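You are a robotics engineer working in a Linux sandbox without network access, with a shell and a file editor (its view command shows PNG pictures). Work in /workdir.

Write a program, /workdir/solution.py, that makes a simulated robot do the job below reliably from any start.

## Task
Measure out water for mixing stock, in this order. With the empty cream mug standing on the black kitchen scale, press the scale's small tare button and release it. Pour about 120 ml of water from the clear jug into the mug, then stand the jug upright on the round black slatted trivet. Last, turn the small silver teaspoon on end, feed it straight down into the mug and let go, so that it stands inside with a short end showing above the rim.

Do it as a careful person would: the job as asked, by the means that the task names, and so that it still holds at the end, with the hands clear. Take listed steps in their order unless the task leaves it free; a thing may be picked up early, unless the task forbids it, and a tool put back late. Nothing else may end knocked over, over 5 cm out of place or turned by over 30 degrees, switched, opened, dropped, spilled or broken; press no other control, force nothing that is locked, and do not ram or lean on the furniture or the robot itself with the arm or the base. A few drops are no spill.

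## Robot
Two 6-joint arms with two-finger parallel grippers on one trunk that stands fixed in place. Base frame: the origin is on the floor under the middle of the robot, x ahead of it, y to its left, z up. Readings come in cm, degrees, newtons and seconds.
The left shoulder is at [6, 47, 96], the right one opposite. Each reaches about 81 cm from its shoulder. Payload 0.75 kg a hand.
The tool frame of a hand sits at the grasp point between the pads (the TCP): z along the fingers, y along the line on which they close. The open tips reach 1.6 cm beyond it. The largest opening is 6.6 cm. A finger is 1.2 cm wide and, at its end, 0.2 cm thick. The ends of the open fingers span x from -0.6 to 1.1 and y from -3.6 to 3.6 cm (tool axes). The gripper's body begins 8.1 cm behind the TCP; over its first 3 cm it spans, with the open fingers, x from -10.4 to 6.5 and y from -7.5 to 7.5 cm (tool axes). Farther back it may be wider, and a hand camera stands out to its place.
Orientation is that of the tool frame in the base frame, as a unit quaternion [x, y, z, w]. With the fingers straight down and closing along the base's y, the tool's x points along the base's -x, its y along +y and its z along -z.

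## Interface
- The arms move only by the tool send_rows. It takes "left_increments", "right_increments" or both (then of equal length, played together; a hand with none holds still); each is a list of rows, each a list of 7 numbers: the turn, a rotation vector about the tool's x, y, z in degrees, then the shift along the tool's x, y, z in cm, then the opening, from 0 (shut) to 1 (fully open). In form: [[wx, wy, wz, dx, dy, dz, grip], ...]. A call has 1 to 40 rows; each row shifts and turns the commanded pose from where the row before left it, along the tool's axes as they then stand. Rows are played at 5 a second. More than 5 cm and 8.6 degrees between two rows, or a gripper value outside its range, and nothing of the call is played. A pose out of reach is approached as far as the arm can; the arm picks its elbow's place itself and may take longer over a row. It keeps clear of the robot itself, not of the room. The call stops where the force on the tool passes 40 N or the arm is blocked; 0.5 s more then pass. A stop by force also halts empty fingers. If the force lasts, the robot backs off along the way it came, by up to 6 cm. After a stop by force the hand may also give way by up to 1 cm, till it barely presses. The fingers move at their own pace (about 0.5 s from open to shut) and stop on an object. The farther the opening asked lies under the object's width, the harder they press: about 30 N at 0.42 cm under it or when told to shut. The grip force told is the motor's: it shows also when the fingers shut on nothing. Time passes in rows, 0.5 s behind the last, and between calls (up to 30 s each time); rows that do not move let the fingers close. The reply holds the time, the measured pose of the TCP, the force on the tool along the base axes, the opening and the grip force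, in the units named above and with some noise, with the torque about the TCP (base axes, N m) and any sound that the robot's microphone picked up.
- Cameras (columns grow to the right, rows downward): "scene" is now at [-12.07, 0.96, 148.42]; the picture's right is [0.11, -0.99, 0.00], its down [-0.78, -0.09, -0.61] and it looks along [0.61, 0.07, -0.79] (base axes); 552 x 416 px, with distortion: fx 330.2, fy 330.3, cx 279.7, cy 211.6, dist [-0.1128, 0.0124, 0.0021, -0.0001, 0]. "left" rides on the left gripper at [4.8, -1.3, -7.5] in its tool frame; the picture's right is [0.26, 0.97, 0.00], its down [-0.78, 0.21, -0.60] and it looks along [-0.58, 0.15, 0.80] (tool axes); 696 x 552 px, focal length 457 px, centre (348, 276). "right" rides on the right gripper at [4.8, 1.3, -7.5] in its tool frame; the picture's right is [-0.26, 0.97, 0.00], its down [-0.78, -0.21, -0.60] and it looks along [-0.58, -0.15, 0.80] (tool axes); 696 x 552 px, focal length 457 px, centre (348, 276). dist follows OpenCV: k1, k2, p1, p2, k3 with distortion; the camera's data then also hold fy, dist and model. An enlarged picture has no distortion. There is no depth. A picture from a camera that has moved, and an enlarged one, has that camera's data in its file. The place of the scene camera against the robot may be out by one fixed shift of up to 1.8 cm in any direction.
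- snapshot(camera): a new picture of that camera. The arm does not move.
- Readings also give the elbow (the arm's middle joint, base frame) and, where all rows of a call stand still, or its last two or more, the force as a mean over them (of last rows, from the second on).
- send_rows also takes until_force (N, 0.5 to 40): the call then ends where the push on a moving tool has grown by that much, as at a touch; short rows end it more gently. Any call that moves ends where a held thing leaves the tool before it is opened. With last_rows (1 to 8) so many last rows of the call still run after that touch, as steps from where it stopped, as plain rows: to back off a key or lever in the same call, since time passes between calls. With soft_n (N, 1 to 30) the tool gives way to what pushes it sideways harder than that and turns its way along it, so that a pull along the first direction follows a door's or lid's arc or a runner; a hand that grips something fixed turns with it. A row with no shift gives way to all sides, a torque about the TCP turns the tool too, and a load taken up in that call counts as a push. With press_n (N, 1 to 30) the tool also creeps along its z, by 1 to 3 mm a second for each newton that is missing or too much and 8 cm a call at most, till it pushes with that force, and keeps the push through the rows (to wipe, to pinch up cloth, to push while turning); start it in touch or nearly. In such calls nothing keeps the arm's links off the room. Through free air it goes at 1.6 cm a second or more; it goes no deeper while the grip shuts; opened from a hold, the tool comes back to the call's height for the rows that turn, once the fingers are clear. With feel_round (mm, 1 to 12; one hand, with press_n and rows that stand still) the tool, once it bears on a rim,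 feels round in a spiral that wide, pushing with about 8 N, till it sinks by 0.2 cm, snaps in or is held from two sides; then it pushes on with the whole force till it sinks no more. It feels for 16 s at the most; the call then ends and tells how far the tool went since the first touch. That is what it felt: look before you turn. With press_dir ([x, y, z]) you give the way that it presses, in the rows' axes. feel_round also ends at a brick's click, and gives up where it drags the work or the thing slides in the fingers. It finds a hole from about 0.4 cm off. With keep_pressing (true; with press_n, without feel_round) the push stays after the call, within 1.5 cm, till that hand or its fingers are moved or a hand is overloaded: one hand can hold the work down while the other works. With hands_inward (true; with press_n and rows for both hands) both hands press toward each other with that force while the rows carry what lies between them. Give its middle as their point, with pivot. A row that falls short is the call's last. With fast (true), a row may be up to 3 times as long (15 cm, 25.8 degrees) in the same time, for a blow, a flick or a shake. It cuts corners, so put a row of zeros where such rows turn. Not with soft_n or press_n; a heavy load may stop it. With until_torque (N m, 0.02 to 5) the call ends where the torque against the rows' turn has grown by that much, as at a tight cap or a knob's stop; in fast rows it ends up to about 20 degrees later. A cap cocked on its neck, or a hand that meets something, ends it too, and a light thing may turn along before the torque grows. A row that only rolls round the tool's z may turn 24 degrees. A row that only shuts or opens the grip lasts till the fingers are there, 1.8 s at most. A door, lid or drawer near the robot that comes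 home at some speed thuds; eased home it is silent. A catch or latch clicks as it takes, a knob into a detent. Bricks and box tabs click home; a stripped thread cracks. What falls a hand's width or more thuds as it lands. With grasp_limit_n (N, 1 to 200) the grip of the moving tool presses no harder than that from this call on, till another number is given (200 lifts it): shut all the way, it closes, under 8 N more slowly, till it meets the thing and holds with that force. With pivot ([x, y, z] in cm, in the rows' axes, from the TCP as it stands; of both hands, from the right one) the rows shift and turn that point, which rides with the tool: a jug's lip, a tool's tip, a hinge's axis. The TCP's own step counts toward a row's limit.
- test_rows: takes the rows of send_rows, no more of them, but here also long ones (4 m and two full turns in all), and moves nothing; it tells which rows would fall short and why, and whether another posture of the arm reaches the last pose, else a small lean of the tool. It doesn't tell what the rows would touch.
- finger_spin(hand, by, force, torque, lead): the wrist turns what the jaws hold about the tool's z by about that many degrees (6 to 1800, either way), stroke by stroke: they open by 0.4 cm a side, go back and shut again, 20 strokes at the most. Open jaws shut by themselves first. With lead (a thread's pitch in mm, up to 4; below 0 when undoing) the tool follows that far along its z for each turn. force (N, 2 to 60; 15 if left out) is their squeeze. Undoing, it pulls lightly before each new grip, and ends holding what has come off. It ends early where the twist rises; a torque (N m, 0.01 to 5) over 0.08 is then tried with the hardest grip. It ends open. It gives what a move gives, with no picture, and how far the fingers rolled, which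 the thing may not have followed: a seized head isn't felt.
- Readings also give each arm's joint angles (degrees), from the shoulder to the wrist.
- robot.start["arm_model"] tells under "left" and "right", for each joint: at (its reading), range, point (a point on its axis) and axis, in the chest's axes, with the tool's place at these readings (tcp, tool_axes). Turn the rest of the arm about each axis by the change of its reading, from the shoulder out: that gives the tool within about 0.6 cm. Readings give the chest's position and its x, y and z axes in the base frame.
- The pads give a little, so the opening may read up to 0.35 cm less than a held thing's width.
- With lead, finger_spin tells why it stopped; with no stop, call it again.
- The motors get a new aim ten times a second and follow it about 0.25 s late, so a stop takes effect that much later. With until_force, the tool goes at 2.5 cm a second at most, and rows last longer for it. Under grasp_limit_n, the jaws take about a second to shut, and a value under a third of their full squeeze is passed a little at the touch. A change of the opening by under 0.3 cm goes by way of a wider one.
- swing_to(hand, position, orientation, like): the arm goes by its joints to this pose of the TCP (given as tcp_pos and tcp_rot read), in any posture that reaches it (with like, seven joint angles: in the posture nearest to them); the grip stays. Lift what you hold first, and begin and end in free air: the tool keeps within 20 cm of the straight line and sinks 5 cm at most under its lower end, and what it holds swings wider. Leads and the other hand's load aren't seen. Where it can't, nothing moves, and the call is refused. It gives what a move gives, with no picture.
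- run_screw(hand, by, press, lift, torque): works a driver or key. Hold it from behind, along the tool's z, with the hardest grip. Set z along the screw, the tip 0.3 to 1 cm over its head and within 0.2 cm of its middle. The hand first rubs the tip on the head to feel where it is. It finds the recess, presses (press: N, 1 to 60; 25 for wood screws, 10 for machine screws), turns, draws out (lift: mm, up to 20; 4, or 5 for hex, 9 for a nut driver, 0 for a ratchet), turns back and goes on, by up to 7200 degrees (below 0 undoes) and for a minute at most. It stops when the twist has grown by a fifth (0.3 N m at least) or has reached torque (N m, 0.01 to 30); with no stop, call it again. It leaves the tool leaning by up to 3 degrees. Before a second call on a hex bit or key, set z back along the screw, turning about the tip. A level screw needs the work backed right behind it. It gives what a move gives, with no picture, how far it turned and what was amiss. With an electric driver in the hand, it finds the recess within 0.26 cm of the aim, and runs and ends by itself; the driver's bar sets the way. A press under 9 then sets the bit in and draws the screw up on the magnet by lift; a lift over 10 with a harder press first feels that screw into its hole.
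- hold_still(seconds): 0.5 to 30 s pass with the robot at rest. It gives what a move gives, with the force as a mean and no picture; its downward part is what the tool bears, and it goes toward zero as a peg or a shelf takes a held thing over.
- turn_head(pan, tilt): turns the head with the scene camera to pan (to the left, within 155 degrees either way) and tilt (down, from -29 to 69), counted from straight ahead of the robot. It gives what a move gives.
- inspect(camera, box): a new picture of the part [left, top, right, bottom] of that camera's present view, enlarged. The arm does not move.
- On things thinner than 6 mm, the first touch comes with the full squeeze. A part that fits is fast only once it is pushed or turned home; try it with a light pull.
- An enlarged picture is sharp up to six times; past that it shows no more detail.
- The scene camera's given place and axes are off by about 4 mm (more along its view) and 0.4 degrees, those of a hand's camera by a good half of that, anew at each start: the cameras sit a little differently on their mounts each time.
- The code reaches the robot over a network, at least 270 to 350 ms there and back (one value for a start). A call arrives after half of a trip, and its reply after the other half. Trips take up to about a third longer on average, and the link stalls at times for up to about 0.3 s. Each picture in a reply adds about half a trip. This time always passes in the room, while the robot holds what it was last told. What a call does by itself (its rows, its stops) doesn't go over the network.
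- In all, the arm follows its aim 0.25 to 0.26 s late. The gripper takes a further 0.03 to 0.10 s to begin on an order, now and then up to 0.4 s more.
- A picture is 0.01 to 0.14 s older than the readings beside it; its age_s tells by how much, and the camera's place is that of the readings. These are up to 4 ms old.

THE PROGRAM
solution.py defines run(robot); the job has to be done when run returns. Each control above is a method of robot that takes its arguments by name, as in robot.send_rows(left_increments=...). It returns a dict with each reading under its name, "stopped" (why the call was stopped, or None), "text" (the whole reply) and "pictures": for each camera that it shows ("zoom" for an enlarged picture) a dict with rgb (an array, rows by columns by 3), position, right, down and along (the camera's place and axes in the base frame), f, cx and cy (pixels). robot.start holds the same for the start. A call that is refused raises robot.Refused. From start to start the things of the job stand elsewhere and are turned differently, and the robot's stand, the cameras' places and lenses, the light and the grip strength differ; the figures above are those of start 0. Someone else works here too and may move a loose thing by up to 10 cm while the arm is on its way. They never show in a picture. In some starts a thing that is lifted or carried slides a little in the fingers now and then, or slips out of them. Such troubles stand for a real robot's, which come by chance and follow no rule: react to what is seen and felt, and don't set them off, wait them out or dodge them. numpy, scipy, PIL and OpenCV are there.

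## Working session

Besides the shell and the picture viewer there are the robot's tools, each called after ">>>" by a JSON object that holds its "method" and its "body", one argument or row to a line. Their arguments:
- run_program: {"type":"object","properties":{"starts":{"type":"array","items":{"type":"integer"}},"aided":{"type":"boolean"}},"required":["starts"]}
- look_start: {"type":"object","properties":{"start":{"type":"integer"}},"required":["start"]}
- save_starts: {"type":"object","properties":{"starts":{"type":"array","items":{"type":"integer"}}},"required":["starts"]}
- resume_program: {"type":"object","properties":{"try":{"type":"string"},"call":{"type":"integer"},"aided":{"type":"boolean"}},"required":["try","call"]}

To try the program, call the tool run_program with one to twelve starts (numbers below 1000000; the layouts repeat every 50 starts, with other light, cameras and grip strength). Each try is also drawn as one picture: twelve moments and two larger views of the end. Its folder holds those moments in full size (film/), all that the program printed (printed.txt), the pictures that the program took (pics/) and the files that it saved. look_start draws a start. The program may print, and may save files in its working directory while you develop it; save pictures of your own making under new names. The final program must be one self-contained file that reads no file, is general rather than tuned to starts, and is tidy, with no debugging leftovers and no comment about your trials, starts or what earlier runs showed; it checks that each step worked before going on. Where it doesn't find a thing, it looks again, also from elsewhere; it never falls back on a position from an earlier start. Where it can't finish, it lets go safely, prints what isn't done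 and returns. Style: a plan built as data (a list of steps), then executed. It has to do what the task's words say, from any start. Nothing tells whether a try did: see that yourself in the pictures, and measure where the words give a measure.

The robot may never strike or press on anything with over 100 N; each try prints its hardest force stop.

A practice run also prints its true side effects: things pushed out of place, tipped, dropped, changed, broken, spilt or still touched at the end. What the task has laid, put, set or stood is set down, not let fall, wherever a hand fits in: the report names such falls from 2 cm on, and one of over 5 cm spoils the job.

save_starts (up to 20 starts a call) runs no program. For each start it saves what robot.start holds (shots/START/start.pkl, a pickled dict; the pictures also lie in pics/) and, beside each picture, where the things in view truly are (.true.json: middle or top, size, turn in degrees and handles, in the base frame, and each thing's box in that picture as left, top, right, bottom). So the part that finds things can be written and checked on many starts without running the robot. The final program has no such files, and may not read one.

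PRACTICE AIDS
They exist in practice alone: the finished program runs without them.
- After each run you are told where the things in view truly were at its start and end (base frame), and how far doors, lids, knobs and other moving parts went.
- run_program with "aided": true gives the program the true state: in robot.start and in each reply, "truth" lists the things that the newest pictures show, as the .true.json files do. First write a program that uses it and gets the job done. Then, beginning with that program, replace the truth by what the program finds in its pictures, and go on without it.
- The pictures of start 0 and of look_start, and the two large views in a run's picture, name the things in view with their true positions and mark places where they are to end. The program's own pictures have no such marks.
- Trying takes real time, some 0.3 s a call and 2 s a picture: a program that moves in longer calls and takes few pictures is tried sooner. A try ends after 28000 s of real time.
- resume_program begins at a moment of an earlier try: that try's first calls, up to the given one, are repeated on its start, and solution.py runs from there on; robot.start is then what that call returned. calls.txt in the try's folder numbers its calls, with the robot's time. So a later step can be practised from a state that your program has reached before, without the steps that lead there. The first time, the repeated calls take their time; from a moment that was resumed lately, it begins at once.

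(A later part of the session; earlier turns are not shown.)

```bash
cd /workdir; cat src/40_arm.py src/50_cell.py src/60_find.py
```

```text
# ---------------------------------------------------------------- arms

SHOULDERS = {"left": np.array([6.0, 47.0, 96.0]), "right": np.array([6.0, -47.0, 96.0])}
JOINT_SIGNS = {"left": np.array([-1, 1, 1, -1, 1, -1]), "right": np.ones(6)}
JOINT_LOW = np.array([-175.0, -104.0, 2.0, -175.0, 0.0, -175.0])
JOINT_HIGH = np.array([175.0, 70.0, 178.0, 175.0, 126.0, 175.0])
UPPER_ARM, FOREARM, HAND, ELBOW_OFFSET = 30.59, 30.0, 20.0, 11.25
FULL_OPENING = 6.6
FINGERTIP = 1.6
FINGERS_DOWN = turn_y(180)
TRAVEL_HEIGHT = TABLE + 18.5


def arm_frames(side, joints):
    """The frames of elbow and tool at these joint angles."""
    base, shoulder, elbow, roll, pitch, spin = joints
    upper = shift(*SHOULDERS[side]) @ turn_z(base) @ turn_y(shoulder + ELBOW_OFFSET) @ shift(z=UPPER_ARM)
    lower = upper @ turn_y(elbow - ELBOW_OFFSET)
    return lower, lower @ shift(z=FOREARM) @ turn_z(roll) @ turn_y(pitch) @ turn_z(spin) @ shift(z=HAND)


def joints_for(side, tool, near=None):
    """Joint angles for a tool frame, counted on from those near; the elbow is stretched if it is too far."""
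    wrist = carry(tool, [0, 0, -HAND]) - SHOULDERS[side]
    span = np.clip(np.linalg.norm(wrist), 1.0, UPPER_ARM + FOREARM)
    base = np.degrees(np.arctan2(wrist[1], wrist[0]))
    slope = np.degrees(np.arctan2(np.hypot(wrist[0], wrist[1]), wrist[2]))
    upper = slope - np.degrees(np.arccos(min(1, (UPPER_ARM**2 + span**2 - FOREARM**2) / (2 * UPPER_ARM * span))))
    lower = slope + np.degrees(np.arccos(min(1, (FOREARM**2 + span**2 - UPPER_ARM**2) / (2 * FOREARM * span))))
    rest = (turn_z(base) @ turn_y(lower)).T[:3, :3] @ tool[:3, :3]
    wrist_angles = np.degrees([np.arctan2(rest[1, 2], rest[0, 2]), np.arccos(np.clip(rest[2, 2], -1, 1)),
                               np.arctan2(rest[2, 1], -rest[2, 0])])
    joints = np.array([base, upper - ELBOW_OFFSET, lower - upper + ELBOW_OFFSET, *wrist_angles])
    return joints if near is None else near + wrap(joints - near)


def joint_room(side, way, joints=None):
    """The least room, in degrees, to a joint's limit, a straight wrist or a stretched elbow on a way."""
    room = np.inf
    for tool in way:
        joints = joints_for(side, tool, joints)
        room = min(room, (joints - JOINT_LOW).min(), (JOINT_HIGH - joints).min(),
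                   joints[4] - 8, (joints[2] - ELBOW_OFFSET - 8) / 2)
    return float(room)


def box(xs, ys, zs):
    return np.array([(x, y, z) for x in xs for y in ys for z in zs], float)


def finger_hulls(opening):
    """The corners of both fingers, in tool axes."""
    finger = np.vstack([box((-0.6, 0.8), (0, 0.2), (FINGERTIP,)), box((-3.0, 2.6), (0.3, 2.9), (-5.2,))])
    return [(finger + [0, opening / 2, 0]) * [1, side, 1] for side in (1, -1)]


def hand_hulls(opening):
    """The corners of the fingers, their rail, the two cameras and the wrist, in tool axes."""
    return finger_hulls(opening) + [box((-3.0, 3.0), (-7.5, 7.5), (-8.1, -11.0)),
                                    box((-3.0, 2.6), (-2.9 - opening / 2, 2.9 + opening / 2), (-5.2, -8.1)),
                                    box((3.0, 6.5), (-2.0, 2.0), (-7.0, -10.5)),
                                    box((-10.4, -3.0), (-2.2, 2.2), (-9.0, -13.0)),
                                    box((-3.5, 3.5), (-3.0, 3.0), (-11.0, -23.0))]


def hand_points(opening):
    """Corners of the gripper and points halfway between them, in tool axes."""
    return np.vstack([np.unique(((hull[:, None] + hull) / 2).reshape(-1, 3), axis=0) for hull in hand_hulls(opening)])


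def lift_needed(points, obstacles, gap):
    """How far points must rise to keep a gap from upright cylinders, each (middle, radius, top)."""
    lift = -np.inf
    for middle, radius, top in obstacles:
        beside = np.maximum(np.linalg.norm(points[:, :2] - middle[:2], axis=1) - radius, 0)
        near = beside < gap
        lift = (top + np.sqrt(gap**2 - beside[near]**2) - points[near, 2]).max(initial=lift)
    return float(lift)


def clearance(points, obstacles):
    """The least distance from points to the obstacles."""
    return min(np.hypot(np.maximum(np.linalg.norm(points[:, :2] - middle[:2], axis=1) - radius, 0),
                        np.maximum(points[:, 2] - top, 0)).min() for middle, radius, top in obstacles)


def level(top):
    """An obstacle that fills the room up to that height."""
    return np.zeros(3), np.inf, top


def hopping(way, points, obstacles, gap):
    """The way, raised smoothly wherever points that ride on it would come too near an obstacle."""
    lifts = np.array([max(lift_needed(carry(frame, points), obstacles, gap), 0) for frame in way])
    index = np.arange(len(way))
    lifts = (lifts - 1.2 * np.abs(index[:, None] - index)).max(1)
    return [shift(z=lift) @ frame for lift, frame in zip(lifts, way)]


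class Arm:
    """One arm. Moves are counted from the measured pose, so the arm's lag never makes it overshoot."""

    def __init__(self, cell, side):
        self.cell, self.side = cell, side
        self.opening = self.width

    def reading(self, name):
        return self.cell.readings[f"{self.side}_{name}"]

    @property
    def tool(self):
        frame = shift(*self.reading("tcp_pos"))
        frame[:3, :3] = Rotation.from_quat(self.reading("tcp_rot")).as_matrix()
        return frame

    @property
    def joints(self):
        return np.delete(self.reading("joint angles"), 2) * JOINT_SIGNS[self.side]

    @property
    def width(self):
        return self.reading("width")

    def hulls(self):
        elbow, tool = arm_frames(self.side, self.joints)[0], self.tool
        limb = box((-3.5, 3.5), (-3.5, 3.5), (-3.5, 3.5))
        ends = [SHOULDERS[self.side], place(elbow), carry(tool, [0, 0, -HAND])]
        links = [np.vstack([limb + first, limb + second]) for first, second in zip(ends, ends[1:])]
        return [carry(tool, hull) for hull in hand_hulls(self.width)] + links

    def play(self, way, **options):
        """Sends one row for each frame of the way; tells why the robot stopped, or None."""
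        rows, last = [], self.tool
        grip = float(np.clip(self.opening / FULL_OPENING, 0, 1))
        for frame in way:
            rows.append([*map(float, turn_between(last, frame)), *map(float, place(inverse(last) @ frame)), grip])
            last = frame
        for first in range(0, len(rows), 40):
            rows_now = {f"{self.side}_increments": rows[first:first + 40]}
            stopped = self.cell.call("send_rows", **rows_now, **options)["stopped"]
            if stopped:
                return stopped
        return None

    def route(self, goals, step, swing):
        way = [self.tool]
        for goal in goals:
            way += between(way[-1], goal, step, swing)
        return way[1:]

    def move(self, *goals, step=2.5, swing=6.0):
        """Goes straight through the goals in free air."""
        stopped = self.play(self.route(goals, step, swing))
        if stopped or distance(self.tool, goals[-1]) > 5:
            raise Trouble(f"the {self.side} arm did not get there: {stopped or 'out of reach'}")

    def settle(self, goal, within=0.2, tries=3, step=1.0, swing=3.0):
        """Goes to the goal and makes up for what the soft joints fall short by."""
        for _ in range(tries):
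            if distance(self.tool, goal) < within and np.linalg.norm(turn_between(self.tool, goal)) < 4 * within:
                return
            self.move(goal, step=step, swing=swing)

    def travel(self, goal, load=None, obstacles=(level(TRAVEL_HEIGHT),), gap=1.0):
        """Goes to the goal joint by joint, above the obstacles, and then straight down to it."""
        points = hand_points(FULL_OPENING) if load is None else np.vstack([hand_points(self.width), load])
        start, end = (self.joints, joints_for(self.side, goal))
        count = int(np.abs(end - start).max() / 7) + 1
        way = [arm_frames(self.side, start + (end - start) * k / count)[1] for k in range(count + 1)]
        self.move(*hopping(way, points, obstacles, gap), goal, step=3.0, swing=8.0)

    def touch_down(self, newtons):
        """Creeps straight down, by 2 cm or so, till the fingers bear on something with that force."""
        stopped = self.play([self.tool] * 20, press_n=newtons, press_dir=(-self.tool[2, :3]).tolist())
        if stopped:
            raise Trouble(f"the {self.side} arm was stopped: {stopped}")

    def stand_by(self):
        """Backs off along the fingers and a little upwards, and goes to wait beside the scene."""
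        rest = shift(28, np.sign(SHOULDERS[self.side][1]) * 45, 117) @ FINGERS_DOWN
        try:
            if lift_needed(carry(self.tool, hand_points(self.width)), [level(TRAVEL_HEIGHT)], 1.0) > 0:
                self.move(shift(z=2.5) @ self.tool @ shift(z=-9), step=1.5)
            if distance(self.tool, rest) > 4:
                self.travel(rest)
        except Trouble:
            if place(self.tool)[2] < TRAVEL_HEIGHT:
                raise
            self.unfold(rest)

    def unfold(self, goal):
        """Has the robot find its own way to the goal, for an arm that is stuck above the things."""
        like = np.insert(joints_for(self.side, goal) * JOINT_SIGNS[self.side], 2, 0)
        self.cell.call("swing_to", hand=self.side, position=place(goal).tolist(),
                       orientation=Rotation.from_matrix(goal[:3, :3]).as_quat().tolist(), like=like.tolist())

    def grip(self, opening, newtons=200):
        """Opens or shuts the fingers; a stop by force halts them, so they are then told once more."""
        self.opening = opening
        if self.play([self.tool] * 3, grasp_limit_n=newtons):
            self.play([self.tool] * 3)

# ---------------------------------------------------------------- the robot and its cameras

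HEAD_POSES = [(0, 52), (14, 47), (-14, 57)]


class Cell:
    """The robot with its newest readings, its arms and its cameras."""

    def __init__(self, robot):
        self.robot, self.readings = robot, robot.start
        self.left, self.right = Arm(self, "left"), Arm(self, "right")
        self.eye_too_high = 0.0
        self.wide = None

    def call(self, name, **arguments):
        try:
            reply = getattr(self.robot, name)(**arguments)
        except self.robot.Refused as refusal:
            raise Trouble(f"{name} was refused: {refusal}") from refusal
        if "left_tcp_pos" in reply:
            self.readings = reply
        return reply

    def scene_view(self, picture):
        view = View(picture, self.left.hulls() + self.right.hulls())
        view.eye = view.eye - [0, 0, self.eye_too_high]
        return view

    def overview(self, pan, tilt):
        self.call("turn_head", pan=pan, tilt=tilt)
        self.wide = self.scene_view(self.call("snapshot", camera="scene")["pictures"]["scene"])

    def zoom(self, point, radius):
        """An enlarged picture from the scene camera of what lies within the radius of the point."""
        reach = min(radius * self.wide.pixels_per_cm(point), self.wide.size[1] / 2 - 2) * np.array([4 / 3, 1])
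        middle = np.clip(self.wide.project(point), reach, self.wide.size - reach)
        corners = [int(value) for value in (*(middle - reach), *(middle + reach))]
        return self.scene_view(self.call("inspect", camera="scene", box=corners)["pictures"]["zoom"])

    def hand_view(self, arm):
        picture = self.call("snapshot", camera=arm.side)["pictures"][arm.side]
        return View(picture, [carry(arm.tool, hull) for hull in finger_hulls(arm.width)])

# ---------------------------------------------------------------- finding the things

SPOON_AREA = np.array([38.0, 24.0, TABLE + 0.8])
GLYPH_WIDTH = 27
GLYPHS = {
    "0": "158851 495584 781077 870078 870069 870078 781077 495495 168961",
    "1": "047700 688800 517800 007800 007810 007810 007810 337833 788888",
    "2": "168861 695596 550088 000396 003882 038720 387100 795444 888888",
    "3": "168861 685586 440087 002485 007861 002387 440068 784488 278872",
    "4": "001771 005881 028681 065581 371581 752582 888888 111582 000471",
    "5": "578884 683332 671100 686761 785685 110178 320078 783585 278861",
    "6": "048861 396586 781021 874651 886696 881079 781069 495387 168972",
    "7": "788888 455488 000393 001870 004930 018700 039500 059300 058200",
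    "8": "268861 683485 871186 484583 288871 771286 860078 782387 279972",
    "9": "167750 684584 870187 870178 685588 167678 121187 684594 278850",
    "g": "278667 693398 870078 870078 781188 398788 033278 483386 158851",
}


def read_glyph(ink):
    if ink.shape[0] < 12:
        return "-"
    cells = cv2.resize(ink, (6, 9), interpolation=cv2.INTER_AREA).ravel()
    likeness, name = max((np.corrcoef(cells, [int(c) for c in shades.replace(" ", "")])[0, 1], name)
                         for name, shades in GLYPHS.items())
    return name if likeness > 0.8 else "?"


def read_display(view, scale):
    """The grams that the scale shows, or None where the display is hidden or unreadable."""
    grey = view.flattened(scale @ DISPLAY @ turn_z(180), DISPLAY_HEIGHT - 0.2, DISPLAY_WIDTH - 0.3, 0.04)[0].mean(2)
    paper = cv2.morphologyEx(grey, cv2.MORPH_CLOSE, np.ones((21, 21))) + 1
    if paper.min() < 0.5 * np.median(paper):
        return None
    ink = 1 - grey / paper
    ink = np.clip(ink / np.percentile(ink, 97), 0, 1)
    blobs = cv2.connectedComponentsWithStats((ink > 0.5).astype(np.uint8))[2][1:]
    words = [ink[y:y + h, x:x + w] for x, y, w, h, area in sorted(map(tuple, blobs)) if area > 40]
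    text = "".join(read_glyph(glyph) for word in words
                   for glyph in np.array_split(word, max(round(word.shape[1] / GLYPH_WIDTH), 1), axis=1))
    return int(text[:-1]) if re.fullmatch(r"-?\d+g", text) else None


def peaks(scores, spots, count=5):
    """The indices of the highest scores whose spots lie well apart."""
    found = []
    for _ in range(count):
        found.append(int(np.argmax(scores)))
        scores = np.where(np.linalg.norm(spots - spots[found[-1]], axis=1) < 5, -np.inf, scores)
    return found


def best_places(view, outline, spots, yaws, blur):
    """The upright frames, each at a spot and with its yaw, at which an outline matches best."""
    frames = displaced(np.eye(4), np.zeros(3), np.column_stack([np.outer(yaws, [0, 0, 1]), spots]))
    return frames[peaks(scan(view, outline, frames, blur, thin=2), spots)]


def outline_guesses(view, outline, yaws=None):
    """Places on the worktop where an outline matches; without yaws the thing is round."""
    spots = np.array(list(product(np.arange(16.0, 80), np.arange(-50.0, 40), [TABLE])))
    spots = spots[np.argsort(np.linalg.norm(spots - spots.mean(0), axis=1))]
    if yaws is None:
        towards = spots - view.eye
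        return best_places(view, outline, spots, np.degrees(np.arctan2(towards[:, 1], towards[:, 0])), 2)
    return best_places(view, outline, np.repeat(spots, len(yaws), axis=0), np.tile(yaws, len(spots)), 2)


def fallen_spoon_guesses(view, scale):
    """Places on the scale's top where the spoon's outline matches."""
    spots = carry(scale, list(product(np.arange(-10, 10.1, 0.5), np.arange(-12, 12.1, 0.5), [SCALE_HEIGHT])))
    yaws = np.arange(0, 360, 6)
    return best_places(view, spoon_outline, np.repeat(spots, len(yaws), axis=0), np.tile(yaws, len(spots)), 3)


def spoon_guesses(view, grain=0.25):
    """Places where something of the spoon's shape stands out from bare worktop around it."""
    picture, points = view.flattened(shift(*SPOON_AREA), 56, 80, grain)
    ground = cv2.medianBlur(picture.astype(np.uint8), 29).astype(np.float32)
    odd = np.minimum(4 * np.linalg.norm(picture - ground, axis=2) / (np.linalg.norm(ground, axis=2) + 60), 1)
    grey = picture.mean(2)
    bare = (1 - odd) * np.clip(3.5 * grey / (np.percentile(grey, 75) + 1) - 1.5, 0, 1)
    rows, columns = np.mgrid[-9:9.01:grain, -9:9.01:grain]
    yaws, scores = np.arange(0, 360, 7.5), []
    for yaw in np.radians(yaws):
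        along, aside = rows * np.cos(yaw) + columns * np.sin(yaw), columns * np.cos(yaw) - rows * np.sin(yaw)
        gap = np.abs(aside) - np.interp(along, *SPOON_SHAPE.T[:2]) + np.maximum(np.abs(along) - SPOON_TIP[0], 0)
        parts = [(odd, (gap < 0.15) & (along < 2)), (odd, (gap < 0.15) & (along >= 2)), (bare, abs(gap - 1.6) < 0.6)]
        handle, bowl, around = (cv2.filter2D(image, -1, part / part.sum()) for image, part in parts)
        scores.append((handle * bowl * around**2).ravel())
    spots, scores = points.reshape(-1, 3), np.array(scores)
    return [shift(*spots[k, :2], TABLE) @ turn_z(yaws[scores[:, k].argmax()]) for k in peaks(scores.max(0), spots, 7)]


def best_turn(view, outline, frame):
    """The frame turned about its axis so that the outline matches best, and that match."""
    turned = [frame @ turn_z(yaw) for yaw in range(0, 360, 3)]
    return max(((frame, scan(view, outline, frame[None], 2)[0]) for frame in turned), key=lambda fit: fit[1])


def fit_jug(view, guess):
    """Fits the round body first and then looks for the side that the handle is on."""
    body = locate(view, jug_body_outline, guess, (0, 0, 0, 1.2, 1.2, 0))[0]
    return locate(view, jug_outline, best_turn(view, jug_outline, body)[0], (0, 0, 2, 0.4, 0.4, 0))


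def fit_mug(view, guess):
    """Fits the round body; where the handle is hidden, it stays on the side that the guess has it on."""
    body, match = locate(view, mug_outline, guess, (0, 0, 0, 1.5, 1.5, 0))
    turned, handle_match = best_turn(view, mug_handle_outline, body)
    return turned if handle_match > 0.45 else body, match


def fitter(outline, *spread):
    return lambda view, guess: locate(view, outline, guess, spread)


Thing = namedtuple("Thing", "name middle radius guesses fit least_match")
SCALE = Thing("scale", 3, 13, lambda cell: outline_guesses(cell.wide, scale_and_mug_outline, [0, -8, 8, -16, 16]),
              fitter(panel_outline, 0, 0, 4, 1.2, 1.2, 1.5), 0.5)
MUG = Thing("mug", 5, 10, None, fit_mug, 0.28)
JUG = Thing("jug", 7, 14, lambda cell: outline_guesses(cell.wide, jug_body_outline), fit_jug, 0.35)
TRIVET = Thing("trivet", 1, 12, lambda cell: outline_guesses(cell.wide, trivet_outline),
               fitter(trivet_outline, 0, 0, 0, 1.5, 1.5, 0), 0.45)
SPOON = Thing("teaspoon", 1, 9, lambda cell: spoon_guesses(cell.zoom(SPOON_AREA, 32)),
              fitter(spoon_outline, 0, 0, 5, 1, 1, 0), 0.48)


def confirm(cell, thing, guess):
    """The thing's frame, if an enlarged picture shows it near the guess."""
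    frame, match = thing.fit(cell.zoom(place(guess) + [0, 0, thing.middle], thing.radius), guess)
    return frame if match > thing.least_match else None


def find(cell, thing, *likely):
    """Looks at the likely places first, then all over the worktop and with the head turned other ways."""
    def guesses():
        yield from (guess for guess in likely if guess is not None)
        for pose in HEAD_POSES:
            cell.overview(*pose)
            yield from thing.guesses(cell)

    for guess in guesses():
        frame = confirm(cell, thing, guess)
        if frame is not None:
            return frame
    raise Trouble(f"the {thing.name} was not found")


def sight(cell, arm, outline, guess, point, doubt):
    """A thing's frame as the hand's camera sees it, which makes up for the error in the hand's readings.

    That error is taken as a shift and a turn about a point, which is given in the thing's frame.
    """
    spread = doubt * np.array([3.3, 3.3, 3.8, 1.1, 1.1, 0.85])
    frame, match = locate(cell.hand_view(arm), outline, guess, spread, carry(guess, point))
    if match < 0.38:
        raise Trouble("the hand's camera does not show the thing where it was")
    return frame
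```

```bash
cd /workdir; cat src/10_geom.py src/20_view.py src/30_shapes.py; cat dev/exp.py; cat dev/tail.py; cat dev/sum.sh dev/pud.py
```

```text
# ---------------------------------------------------------------- frames


def shift(x=0.0, y=0.0, z=0.0):
    frame = np.eye(4)
    frame[:3, 3] = x, y, z
    return frame


def turn(vector):
    """The frame turned by a rotation vector given in degrees."""
    frame = np.eye(4)
    frame[:3, :3] = cv2.Rodrigues(np.radians(np.asarray(vector, float)))[0]
    return frame


def turn_x(angle):
    return turn([angle, 0, 0])


def turn_y(angle):
    return turn([0, angle, 0])


def turn_z(angle):
    return turn([0, 0, angle])


def place(frame):
    return frame[:3, 3]


def carry(frame, points):
    return np.asarray(points, float) @ frame[:3, :3].T + place(frame)


def inverse(frame):
    return np.linalg.inv(frame)


def turn_between(first, second):
    """The rotation vector, in the first frame's axes, that leads to the second."""
    return Rotation.from_matrix(first[:3, :3].T @ second[:3, :3]).as_rotvec(degrees=True)


def distance(first, second):
    return float(np.linalg.norm(place(first) - place(second)))


def heading(frame):
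    return float(np.degrees(np.arctan2(frame[1, 0], frame[0, 0])))


def lean(frame):
    return float(np.degrees(np.arccos(np.clip(frame[2, 2], -1, 1))))


def wrap(angle):
    return (angle + 180.0) % 360.0 - 180.0


def unit(vectors):
    return vectors / (np.linalg.norm(vectors, axis=-1, keepdims=True) + 1e-9)


def between(first, second, step, swing):
    """Frames on the straight way to the second, at most step cm and swing degrees apart."""
    vector = turn_between(first, second)
    count = int(np.ceil(max(distance(first, second) / step, np.linalg.norm(vector) / swing, 1)))
    way = place(second) - place(first)
    return [shift(*(way * k / count)) @ first @ turn(vector * k / count) for k in range(1, count + 1)]

# ---------------------------------------------------------------- pictures

COLOUR_PLANES = np.float32([[0.33, -0.75, 0.9], [0.33, -0.75, -0.9], [0.33, 1.5, 0.0]])


class View:
    """A picture with its camera; hulls are the robot's parts that may hide things in it."""

    def __init__(self, picture, hulls=()):
        self.rgb = np.asarray(picture["rgb"])
        self.size = np.array(self.rgb.shape[1::-1])
        self.eye = np.asarray(picture["position"], float)
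        self.axes = np.array([picture["right"], picture["down"], picture["along"]], float)
        self.focal = np.array([picture["f"], picture.get("fy", picture["f"])])
        self.centre = np.array([picture["cx"], picture["cy"]]) - 0.5
        self.dist = picture.get("dist")
        self.hulls = hulls
        self.fields = {}

    def project(self, points):
        local = (np.asarray(points, float) - self.eye) @ self.axes.T
        flat = local[..., :2] / np.maximum(local[..., 2:], 0.5)
        if self.dist is not None:
            square = np.minimum((flat**2).sum(-1, keepdims=True), 2.5)
            flat = flat * (1 + self.dist[0] * square + self.dist[1] * square**2)
        return flat * self.focal + self.centre

    def on_level(self, pixels, height):
        """Where the rays through these pixels of an undistorted picture meet a level plane."""
        flat = (np.asarray(pixels, float) - self.centre) / self.focal
        rays = flat @ self.axes[:2] + self.axes[2]
        return self.eye + rays * (height - self.eye[2]) / rays[..., 2:]

    def pixels_per_cm(self, point):
        return self.focal[0] / max((np.asarray(point) - self.eye) @ self.axes[2], 1.0)

    @staticmethod
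    def sample(image, pixels):
        grid = np.clip(pixels, -1e4, 1e4).astype(np.float32)
        return cv2.remap(image, grid[..., 0], grid[..., 1], cv2.INTER_LINEAR)

    def flattened(self, frame, length, width, cell):
        """The frame's xy plane as seen from above: rows run along its x and columns along its y."""
        rows, columns = np.meshgrid(np.arange(cell - length, length, 2 * cell) / 2,
                                    np.arange(cell - width, width, 2 * cell) / 2, indexing="ij")
        points = carry(frame, np.dstack([rows, columns, 0 * rows]))
        return self.sample(self.rgb, self.project(points)).astype(np.float32), points

    @cached_property
    def open_part(self):
        """1 where the picture is neither its border nor covered by the robot."""
        mask = np.zeros(self.rgb.shape[:2], np.uint8)
        mask[3:-3, 3:-3] = 1
        for hull in self.hulls:
            ahead = hull[(hull - self.eye) @ self.axes[2] > 1.0]
            if len(ahead) > 3:
                corners = cv2.convexHull(np.clip(self.project(ahead), -1e4, 1e4).astype(np.int32))
                cv2.fillConvexPoly(mask, corners, 0)
        return cv2.erode(mask, np.ones((9, 9), np.uint8)).astype(np.float32)

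    @cached_property
    def edges(self):
        """Thin edges as doubled-angle vectors; faint and strong edges come out nearly equally long."""
        planes = cv2.GaussianBlur(self.rgb.astype(np.float32), (0, 0), 1.0) @ COLOUR_PLANES
        across = cv2.Sobel(planes, cv2.CV_32F, 1, 0, scale=0.125)
        down = cv2.Sobel(planes, cv2.CV_32F, 0, 1, scale=0.125)
        doubled = np.dstack([(across**2 - down**2).sum(2), 2 * (across * down).sum(2)])
        power = np.hypot(doubled[..., 0], doubled[..., 1])
        angle = np.arctan2(doubled[..., 1], doubled[..., 0]) / 2
        grid = np.dstack(np.meshgrid(np.arange(self.size[0]), np.arange(self.size[1])))
        normal = np.dstack([np.cos(angle), np.sin(angle)])
        crest = (power >= self.sample(power, grid + normal)) & (power > self.sample(power, grid - normal))
        floor = 4 * np.median(power) + 0.5
        return (doubled * (crest * self.open_part / (power + floor))[..., None]).astype(np.float32)

    def agreement(self, pixels, normals, blur):
        """About 1 where an edge with that normal lies within blur pixels, 0 or less where none does."""
        if blur not in self.fields:
            self.fields[blur] = cv2.GaussianBlur(self.edges, (0, 0), blur) * np.float32(2.5 * blur)
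        field = self.sample(self.fields[blur], pixels)
        cosine, sine = normals[..., 0], normals[..., 1]
        along = field[..., 0] * (cosine**2 - sine**2) + field[..., 1] * 2 * cosine * sine
        askew = field[..., 1] * (cosine**2 - sine**2) - field[..., 0] * 2 * cosine * sine
        return np.clip(along - 0.7 * np.abs(askew), -0.15, 1.0)

    def trace(self, points, tangents):
        """Pixels and picture normals of points on curves."""
        pixels = self.project(points)
        along = unit(self.project(points + 0.05 * tangents) - pixels)
        return pixels, along[..., ::-1] * [1, -1]


def scan(view, outline, frames, blur, thin=1):
    """How well an outline, as it looks in the first frame, matches the picture in each of the frames."""
    points, tangents = (part[::thin] for part in outline(carry(inverse(frames[0]), view.eye)))
    scores = []
    for first in range(0, len(frames), 2000):
        turns, places = frames[first:first + 2000, :3, :3], frames[first:first + 2000, None, :3, 3]
        pixels, normals = view.trace(points @ turns.swapaxes(1, 2) + places, tangents @ turns.swapaxes(1, 2))
        seen = view.sample(view.open_part, pixels).sum(1)
        scores.append(view.agreement(pixels, normals, blur).sum(1) / np.maximum(seen, 0.4 * len(points)))
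    return np.concatenate(scores)


def displaced(frame, pivot, changes):
    """The frame after each change: a turn about the pivot in degrees, then a shift, in base axes."""
    changes = np.atleast_2d(changes)
    moves = np.tile(np.eye(4), (len(changes), 1, 1))
    moves[:, :3, :3] = Rotation.from_rotvec(changes[:, :3], degrees=True).as_matrix()
    moves[:, :3, 3] = pivot - moves[:, :3, :3] @ pivot + changes[:, 3:]
    return moves @ frame


def refine(view, outline, guess, pivot, spread, change, reach):
    """Pulls the outline onto the nearest edges, held to the guess by its spread; gives the change."""
    for window in np.geomspace(max(reach, 1.5), 1.5, 9):
        frame = displaced(guess, pivot, change)[0]
        points, tangents = outline(carry(inverse(frame), view.eye))
        points = carry(frame, points)
        pixels, normals = view.trace(points, tangents @ frame[:3, :3].T)
        steps = np.arange(-int(2.5 * window) - 1, int(2.5 * window) + 2)
        match = view.agreement(pixels[:, None] + steps[:, None] * normals[:, None], normals[:, None], 0.8)
        votes = np.maximum(match, 0)**2 * np.exp(-0.5 * (steps / window)**2)
        total = votes.sum(1) + 1e-6
        offsets = votes @ steps / total
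        scatter = votes @ steps**2 / total - offsets**2
        weights = total / (total + 0.5) / (scatter + 0.3 * window**2 + 0.3 * offsets**2) / 6
        nudges = displaced(np.eye(4), pivot + change[3:], np.diag(0.01 * spread))
        slopes = np.array([((view.project(carry(nudge, points)) - pixels) * normals).sum(1) * 100
                           for nudge in nudges])
        held = change / np.maximum(spread, 1e-9)
        change = change + spread * np.linalg.solve((slopes * weights) @ slopes.T + np.eye(6),
                                                   (slopes * weights) @ offsets - held)
    return change


def locate(view, outline, guess, spread, pivot=None):
    """The best fitting frame near the guess and its match; spread holds three angles and three lengths."""
    spread = np.asarray(spread, float)
    pivot = place(guess) if pivot is None else pivot
    random, seeds, fits = np.random.default_rng(0), np.zeros((1, 6)), []
    blur = float(np.clip(0.4 * view.pixels_per_cm(place(guess)), 4, 12))
    for width in (1.2, 0.45, 0.2):
        scaled = random.choice(seeds, 3000) + width * random.normal(size=(3000, 6)) * (spread > 0)
        scores = scan(view, outline, displaced(guess, pivot, scaled * spread), round(blur), thin=2)
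        seeds = scaled[np.argsort(0.003 * (scaled**2).sum(1) - scores)[:80]]
        for seed in seeds[:4]:
            change = refine(view, outline, guess, pivot, spread, seed * spread, 1.5 * blur)
            frames = displaced(guess, pivot, change)
            match = scan(view, outline, frames, 1.5)[0]
            fits.append((match - 0.003 * ((change / np.maximum(spread, 1e-9))**2).sum(), frames[0], match))
        blur /= 1.5
    return max(fits, key=lambda fit: fit[0])[1:]
# ---------------------------------------------------------------- shapes of the things
# An outline takes the eye's place in the thing's own frame and gives points and tangents of its edges.

TABLE = 85.0
JUG_RIM, JUG_FOOT, JUG_HEIGHT, JUG_SPOUT = 6.0, 5.0, 14.5, 1.15
JUG_LIP = np.array([-JUG_RIM - JUG_SPOUT, 0, JUG_HEIGHT])
JUG_HANDLE = np.array([[6.2, 13.45, 0.5, 1.0], [7.0, 13.45, 0.5, 1.0], [7.8, 13.45, 0.5, 1.0],
                       [8.6, 13.3, 0.52, 1.05], [9.3, 12.8, 0.55, 1.1], [9.65, 12.0, 0.55, 1.1],
                       [9.7, 11.0, 0.55, 1.1], [9.55, 8.0, 0.55, 1.1], [9.4, 5.0, 0.5, 1.0],
                       [9.3, 3.0, 0.45, 0.85]])
MUG_RADIUS, MUG_BORE, MUG_HEIGHT, MUG_FLOOR = 3.9, 3.45, 9.5, 0.7
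MUG_HANDLE = np.array([[4.2, 7.8, 0.45, 0.65], [5.2, 8.2, 0.45, 0.65], [6.0, 7.9, 0.45, 0.65],
                       [6.8, 7.1, 0.45, 0.65], [7.15, 5.8, 0.45, 0.65], [6.95, 4.5, 0.45, 0.65],
                       [6.3, 3.3, 0.45, 0.65], [5.3, 2.3, 0.45, 0.65], [4.2, 1.8, 0.45, 0.65]])
SCALE_HEIGHT, SCALE_LENGTH, SCALE_WIDTH = 1.8, 22.0, 17.0
MUG_ON_SCALE = shift(1.8, 0, SCALE_HEIGHT)
DISPLAY = shift(-8.6, 0, SCALE_HEIGHT + 0.05)
DISPLAY_HEIGHT, DISPLAY_WIDTH = 2.4, 6.0
BUTTON = shift(-8.6, -5.5, SCALE_HEIGHT + 0.3)
BUTTON_RADIUS = 0.85
TRIVET_RADIUS, TRIVET_HEIGHT = 9.0, 1.8
SPOON_TIP = np.array([7.0, 0, 1.1])
SPOON_BOWL, SPOON_BOWL_SIZE = np.array([4.7, 0, 1.15]), np.array([2.25, 1.45, 1.0])
SPOON_SHAPE = np.array([[-7.0, 0.1, 0.2], [-6.8, 0.38, 0.2], [-6.2, 0.46, 0.2], [-5.0, 0.44, 0.27],
                        [-3.0, 0.36, 0.55], [-1.0, 0.28, 0.9], [1.0, 0.21, 1.2], [2.35, 0.2, 1.3],
                        [2.6, 0.55, 1.25], [3.0, 1.0, 1.2], [3.6, 1.33, 1.18], [4.4, 1.45, 1.15],
                        [5.3, 1.33, 1.12], [6.2, 0.98, 1.1], [6.8, 0.5, 1.1], [7.0, 0.1, 1.1]])
FULL_TURN = np.arange(0, 361, 5.0)


def curve(points, spacing):
    """Evenly spaced rows along a chain of rows whose first three columns are a place, with its tangents."""
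    points = np.asarray(points, float)
    run = np.concatenate([[0], np.cumsum(np.linalg.norm(np.diff(points[:, :3], axis=0), axis=1))])
    stops = np.linspace(0, run[-1], max(int(run[-1] / spacing), 1) + 1)
    even = np.column_stack([np.interp(stops, run, column) for column in points.T])
    return (even[1:] + even[:-1]) / 2, unit(np.diff(even[:, :3], axis=0))


def ring(radius, height, angles):
    angles = np.radians(angles)
    return np.column_stack([radius * np.cos(angles), radius * np.sin(angles), height + 0 * angles])


def joined(*curves):
    return tuple(np.vstack(parts) for parts in zip(*curves))


def cone_edges(eye, foot, top, height, spacing):
    """The two flanks and the near side of the foot of an upright cone."""
    facing = np.degrees(np.arctan2(eye[1], eye[0]))
    half = np.degrees(np.arccos(np.clip((foot + (top - foot) * eye[2] / height) / np.hypot(*eye[:2]), -0.9, 0.98)))
    flanks = [curve(np.vstack([ring(foot, 0.3, [angle]), ring(top, height, [angle])]), spacing)
              for angle in (facing - half, facing + half)]
    return joined(*flanks, curve(ring(foot, 0.25, facing + np.linspace(-half, half, 24)), spacing))


def jug_body_outline(eye):
    return joined(curve(ring(JUG_RIM - 0.05, JUG_HEIGHT, FULL_TURN), 0.6),
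                  cone_edges(eye, JUG_FOOT, JUG_RIM - 0.05, JUG_HEIGHT - 0.7, 0.6))


def handle_edges(eye, handle):
    """Both edges of a handle; each row of it holds a reach, a height, half the thickness and half the width."""
    out, up, thick, wide = handle.T
    spine, tangents = curve(np.column_stack([out, 0 * out, up, thick, wide]), 0.4)
    across = np.cross(tangents, [0, 1, 0]) * spine[:, 3:4]
    sideways = np.array([0, 1, 0]) * spine[:, 4:5]
    outward = np.cross(tangents, eye - spine[:, :3])
    share = unit(np.column_stack([(across * outward).sum(1), (sideways * outward).sum(1)]))
    bulge = across * share[:, :1] + sideways * share[:, 1:]
    return joined((spine[:, :3] + bulge, tangents), (spine[:, :3] - bulge, tangents))


def jug_outline(eye):
    radius = JUG_RIM + JUG_SPOUT * np.exp(-((FULL_TURN - 180) / 19)**2)
    return joined(curve(ring(radius, JUG_HEIGHT - 0.05, FULL_TURN), 0.5),
                  cone_edges(eye, JUG_FOOT, JUG_RIM - 0.05, JUG_HEIGHT - 0.7, 0.5), handle_edges(eye, JUG_HANDLE))


def mug_outline(eye):
    return joined(curve(ring(MUG_RADIUS - 0.05, MUG_HEIGHT - 0.1, FULL_TURN), 0.5),
                  curve(ring(MUG_BORE, MUG_HEIGHT - 0.1, FULL_TURN), 0.5),
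                  cone_edges(eye, MUG_RADIUS - 0.1, MUG_RADIUS, MUG_HEIGHT - 0.3, 0.5))


def mug_handle_outline(eye):
    return handle_edges(eye, MUG_HANDLE)


def trivet_outline(eye):
    return joined(curve(ring(TRIVET_RADIUS - 0.05, TRIVET_HEIGHT - 0.3, FULL_TURN), 0.6))


def rectangle(frame, length, width, corner, spacing):
    x, y = length / 2, width / 2
    sides = [[(-x, corner - y, 0), (-x, y - corner, 0)], [(x, corner - y, 0), (x, y - corner, 0)],
             [(corner - x, -y, 0), (x - corner, -y, 0)], [(corner - x, y, 0), (x - corner, y, 0)]]
    return joined(*[curve(carry(frame, side), spacing) for side in sides])


def display_outline(eye):
    return rectangle(DISPLAY, DISPLAY_HEIGHT, DISPLAY_WIDTH, 0.1, 0.25)


def scale_outline(eye):
    return joined(display_outline(eye), rectangle(shift(z=SCALE_HEIGHT - 0.3), SCALE_LENGTH, SCALE_WIDTH, 2.0, 0.7))


def button_outline(eye):
    letter = [[(0.36, -0.36, 0), (0.36, 0.36, 0)], *[[(0.2, y, 0), (-0.4, y, 0)] for y in (0.09, -0.09)]]
    return joined(curve(carry(BUTTON, ring(BUTTON_RADIUS, 0, FULL_TURN)), 0.15),
                  *[curve(carry(BUTTON, stroke), 0.08) for stroke in letter])


def panel_outline(eye):
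    return joined(scale_outline(eye), button_outline(eye))


def scale_and_mug_outline(eye):
    points, tangents = mug_outline(carry(inverse(MUG_ON_SCALE), eye))
    return joined(scale_outline(eye), (carry(MUG_ON_SCALE, points), tangents))


def spoon_outline(eye):
    """Both sides of handle and bowl, and the bowl's belly where it shows beyond the rim."""
    towards = unit((eye - SPOON_BOWL) / SPOON_BOWL_SIZE)
    across = unit(np.cross(towards, [0, 0, 1]))
    below = np.cross(towards, across)
    belly = ring(1, 0, np.arange(10, 171, 10.0))[:, :2] @ [across, below] * SPOON_BOWL_SIZE + SPOON_BOWL
    return joined(curve(SPOON_SHAPE, 0.3), curve(SPOON_SHAPE * [1, -1, 1], 0.3), curve(belly, 0.4))

def run(robot):
    j=Job(robot); _state['cell']=j.cell; _note(robot.start)
    j.survey(); j.lift_jug()
    w=Job.weigh; n=[0]
    def shot(self,tag):
        v=self.cell.zoom(place(self.mug)+[0,-2,8],7); cv2.imwrite(f'p{n[0]:03d}_{tag}.jpg',v.rgb[...,::-1]); n[0]+=1
    def weigh(self):
        g=w(self)
        if self.jug_in_hand is not None and lean(self.held_jug())>52: shot(self,g)
        return g
    Job.weigh=weigh
    call=Cell.call
    def c(self,name,**kw):
        if name=='hold_still': shot(j,'back')
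        r=call(self,name,**kw)
        if name=='hold_still': shot(j,'held')
        return r
    Cell.call=c
    j.pour(); shot(j,'away'); Job.weigh=w; j.stand_jug(); j.find_scale()
    _pk.dump(_fits,open('fits.pkl','wb'))

# ================= development only
import pickle as _pk, time as _time, traceback as _tb
np.set_printoptions(precision=1, suppress=True, linewidth=200)
_T={}; _log=open('log.txt','w'); _fits=[]; _state={'cell':None,'n':0}
def _p(*a):
    c=_state['cell']; print(f"[{_state['n']:3d} {c.readings['time_s'] if c else 0:5.1f}]",*a,file=_log,flush=True)
def _note(r):
    for t in r.get('truth') or []:
        if 'centre' in t: _T[t['name']]=t
def _tr(n):
    t=_T.get(n)
    return '' if not t else f"{n}:{t['centre']} yaw {t.get('yaw')} tilt {t.get('tilt')} z {t.get('foot_top_z')}"
_call=Cell.call
def _c(self,name,**kw):
    _state['cell']=self
    r=_call(self,name,**kw); _note(r); _state['n']+=1
    if name=='send_rows':
        side='left' if 'left_increments' in kw else 'right'; rows=kw[side+'_increments']
        _p(f"  {side} rows {len(rows)} pos {r[side+'_tcp_pos']} F {r[side+'_ft_force']} w {r[side+'_width']} q {r[side+'_joint angles']}",r['stopped'] or '', 'SOUND '+[l for l in r['text'].split('\n') if 'sound' in l.lower()][0] if 'sound' in r['text'].lower() else '')
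    return r
Cell.call=_c
_locate=locate
def locate(view,outline,guess,spread,pivot=None):
    f,m=_locate(view,outline,guess,spread,pivot)
    pv=place(guess) if pivot is None else pivot; loc=carry(inverse(guess),pv); nm=outline.__name__[:-8]
    key={'jug':'water jug','spoon':'teaspoon','mug':'mug','trivet':'trivet','panel':'kitchen scale'}.get(nm)
    extra=''
    if nm=='jug': extra=f"ctr {carry(f,[1.65,0,7.25])}"
    if nm=='spoon': extra=f"ctr {carry(f,[0,0,0.7])}"
    if nm!='jug_body':
        _p(f"fit#{len(_fits)} {nm} m={m:.2f} at {place(f)} yaw {heading(f):.0f} lean {lean(f):.0f} moved {carry(f,loc)-pv} {turn_between(guess,f)} {extra} | {_tr(key)}")
        im=view.rgb.copy(); pts,_=outline(carry(inverse(f),view.eye))
        for u in view.project(carry(f,pts)): cv2.circle(im,(int(round(u[0]*8)),int(round(u[1]*8))),7,(255,0,0),-1,cv2.LINE_AA,3)
        cv2.imwrite(f'fit{len(_fits):03d}_{nm}.jpg',im[...,::-1])
        _fits.append(dict(nm=nm,jpg=cv2.imencode('.png',view.rgb)[1] if KEEP else None,view={k:v for k,v in view.__dict__.items() if k in('size','eye','axes','focal','centre','dist','hulls')},guess=guess,spread=spread,pivot=pivot,frame=f,match=m,T=dict(_T)))
    return f,m
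KEEP=True
_weigh=Job.weigh
def _w(self):
    g=_weigh(self); _p('weigh',g); return g
Job.weigh=_w
def _wrap(step):
    def act(job):
        _p('=== '+step.title)
        try: step.action(job)
        except Trouble as t: _p('TROUBLE',t); raise
    return step._replace(action=act)
PLAN[:]=[_wrap(s) for s in PLAN]
_run=run
def run(robot):
    _note(robot.start)
    try: _run(robot)
    except Exception: print(_tb.format_exc()[-700:])
    _pk.dump(_fits,open('fits.pkl','wb'))
#!/bin/bash
# summary of a batch of runs
for d in $(ls -d runs/$1_start* | sort -t t -k3 -n); do
  echo "## $d  $(grep -c TROUBLE $d/log.txt) troubles; weigh: $(grep weigh $d/log.txt | awk '{printf "%s ", $NF}' | awk '{for(i=NF-6;i<=NF;i++) if(i>0) printf "%s ", $i}') | $(tail -1 $d/printed.txt | cut -c1-80)"
  grep -E "TROUBLE|SOUND|stopped" $d/log.txt | cut -c1-220
done
import glob,pickle,cv2,numpy as np,sys
sys.path.insert(0,'dev')
from mont import mont
ims=[];names=[]
for d in sorted(glob.glob(f'runs/{sys.argv[1]}_start*')):
    names.append(d[9:])
    f=[f for f in pickle.load(open(d+'/fits.pkl','rb')) if f['nm']=='panel'][-1]
    ims.append(cv2.resize(cv2.imdecode(f['jpg'],1),None,fx=0.75,fy=0.75))
mont(ims,4,'/tmp/m.png',names)
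```

>>> {"method": "resume_program", "body": {
  "try": "032_start64",
  "call": 40,
  "aided": true
}}

```text
start 64: the program ran to its end; ended at 280 s after 178 calls; force stops 0; side effects: none; picture: runs/033_start64/film.png
truly, at the start (base frame, cm): kitchen scale tare button middle [30.4, 1.5, 86.9], slid to -0.0 (shut 0.0, open 0.2); water jug middle [38.2, -22.0, 92.2], turned 106.0 degrees; mug middle [40.8, 5.2, 91.5], turned -90.0 degrees; trivet middle [62.5, -0.4, 85.9], turned -101.0 degrees; teaspoon middle [29.0, 38.6, 85.7], turned 156.0 degrees; kitchen scale middle [39.0, 7.0, 85.9], turned -90.0 degrees; sponge middle [64.0, -65.0, 92.6]
truly, at the end (base frame, cm): kitchen scale tare button middle [30.4, 1.5, 86.9], slid to -0.0 (shut 0.0, open 0.2); water jug middle [63.8, -1.5, 94.0], turned -85.0 degrees; mug middle [40.8, 5.2, 91.5], turned -90.0 degrees; trivet middle [62.5, -0.4, 85.9], turned -101.0 degrees; teaspoon middle [29.0, 38.6, 85.7], turned 156.0 degrees; heat knob middle [53.0, 35.8, 88.2], turned to -0.0 degrees (shut 0.0, open -250.0)
truly, parts that move: kitchen scale tare button slides from 0 (shut) to 2 (open) mm: -0 at the start, -0 to 2 on the way, -0 at the end; heat knob turns from 0 (shut) to -250 (open) degrees: -0 at the start, -0 to -0 on the way, -0 at the end; packet drawer slides from 0 (shut) to 330 (open) mm: 0 at the start, 0 to 0 on the way, 0 at the end
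```

>>> {"method": "resume_program", "body": {
  "try": "032_start107",
  "call": 44,
  "aided": true
}}

```text
start 107: the program crashed; ended at 289 s after 198 calls; force stops 0; side effects: none; picture: runs/034_start107/film.png
truly, at the start (base frame, cm): kitchen scale tare button middle [28.9, 1.5, 86.9], slid to -0.0 (shut 0.0, open 0.2); water jug middle [36.7, -21.7, 92.2], turned 85.0 degrees; mug middle [39.3, 5.2, 91.5], turned -90.0 degrees; trivet middle [58.0, -22.4, 85.9], turned 82.0 degrees; teaspoon middle [40.5, 29.7, 85.7], turned -129.0 degrees; kitchen scale middle [37.5, 7.0, 85.9], turned -90.0 degrees
truly, at the end (base frame, cm): kitchen scale tare button middle [28.9, 1.5, 86.9], slid to -0.0 (shut 0.0, open 0.2); water jug middle [59.1, -25.1, 93.9], turned -102.0 degrees; mug middle [39.3, 5.2, 91.5], turned -90.0 degrees; trivet middle [58.0, -22.5, 85.9], turned 82.0 degrees; teaspoon middle [40.5, 29.7, 85.7], turned -129.0 degrees; heat knob middle [58.0, 45.8, 88.2], turned to -0.0 degrees (shut 0.0, open -250.0)
truly, parts that move: kitchen scale tare button slides from 0 (shut) to 2 (open) mm: -0 at the start, -0 to 2 on the way, -0 at the end; heat knob turns from 0 (shut) to -250 (open) degrees: -0 at the start, -0 to -0 on the way, -0 at the end; packet drawer slides from 0 (shut) to 330 (open) mm: 0 at the start, 0 to 0 on the way, 0 at the end
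Traceback (most recent call last):
  File "solution.py", line 1373, in run
    j.pour(); shot(j,'away'); Job.weigh=w; j.stand_jug(); j.find_scale()
                                           ~~~~~~~~~~~^^
  File "solution.py", line 1109, in stand_jug
    self.jug, self.trivet = find(self.cell, JUG, self.jug), find(self.cell, TRIVET, self.trivet)
                                                            ~~~~^^^^^^^^^^^^^^^^^^^^^^^^^^^^^^^^
  File "solution.py", line 774, in find
    raise Trouble(f"the {thing.name} was not found")
<run_path>.Trouble: the trivet was not found
```

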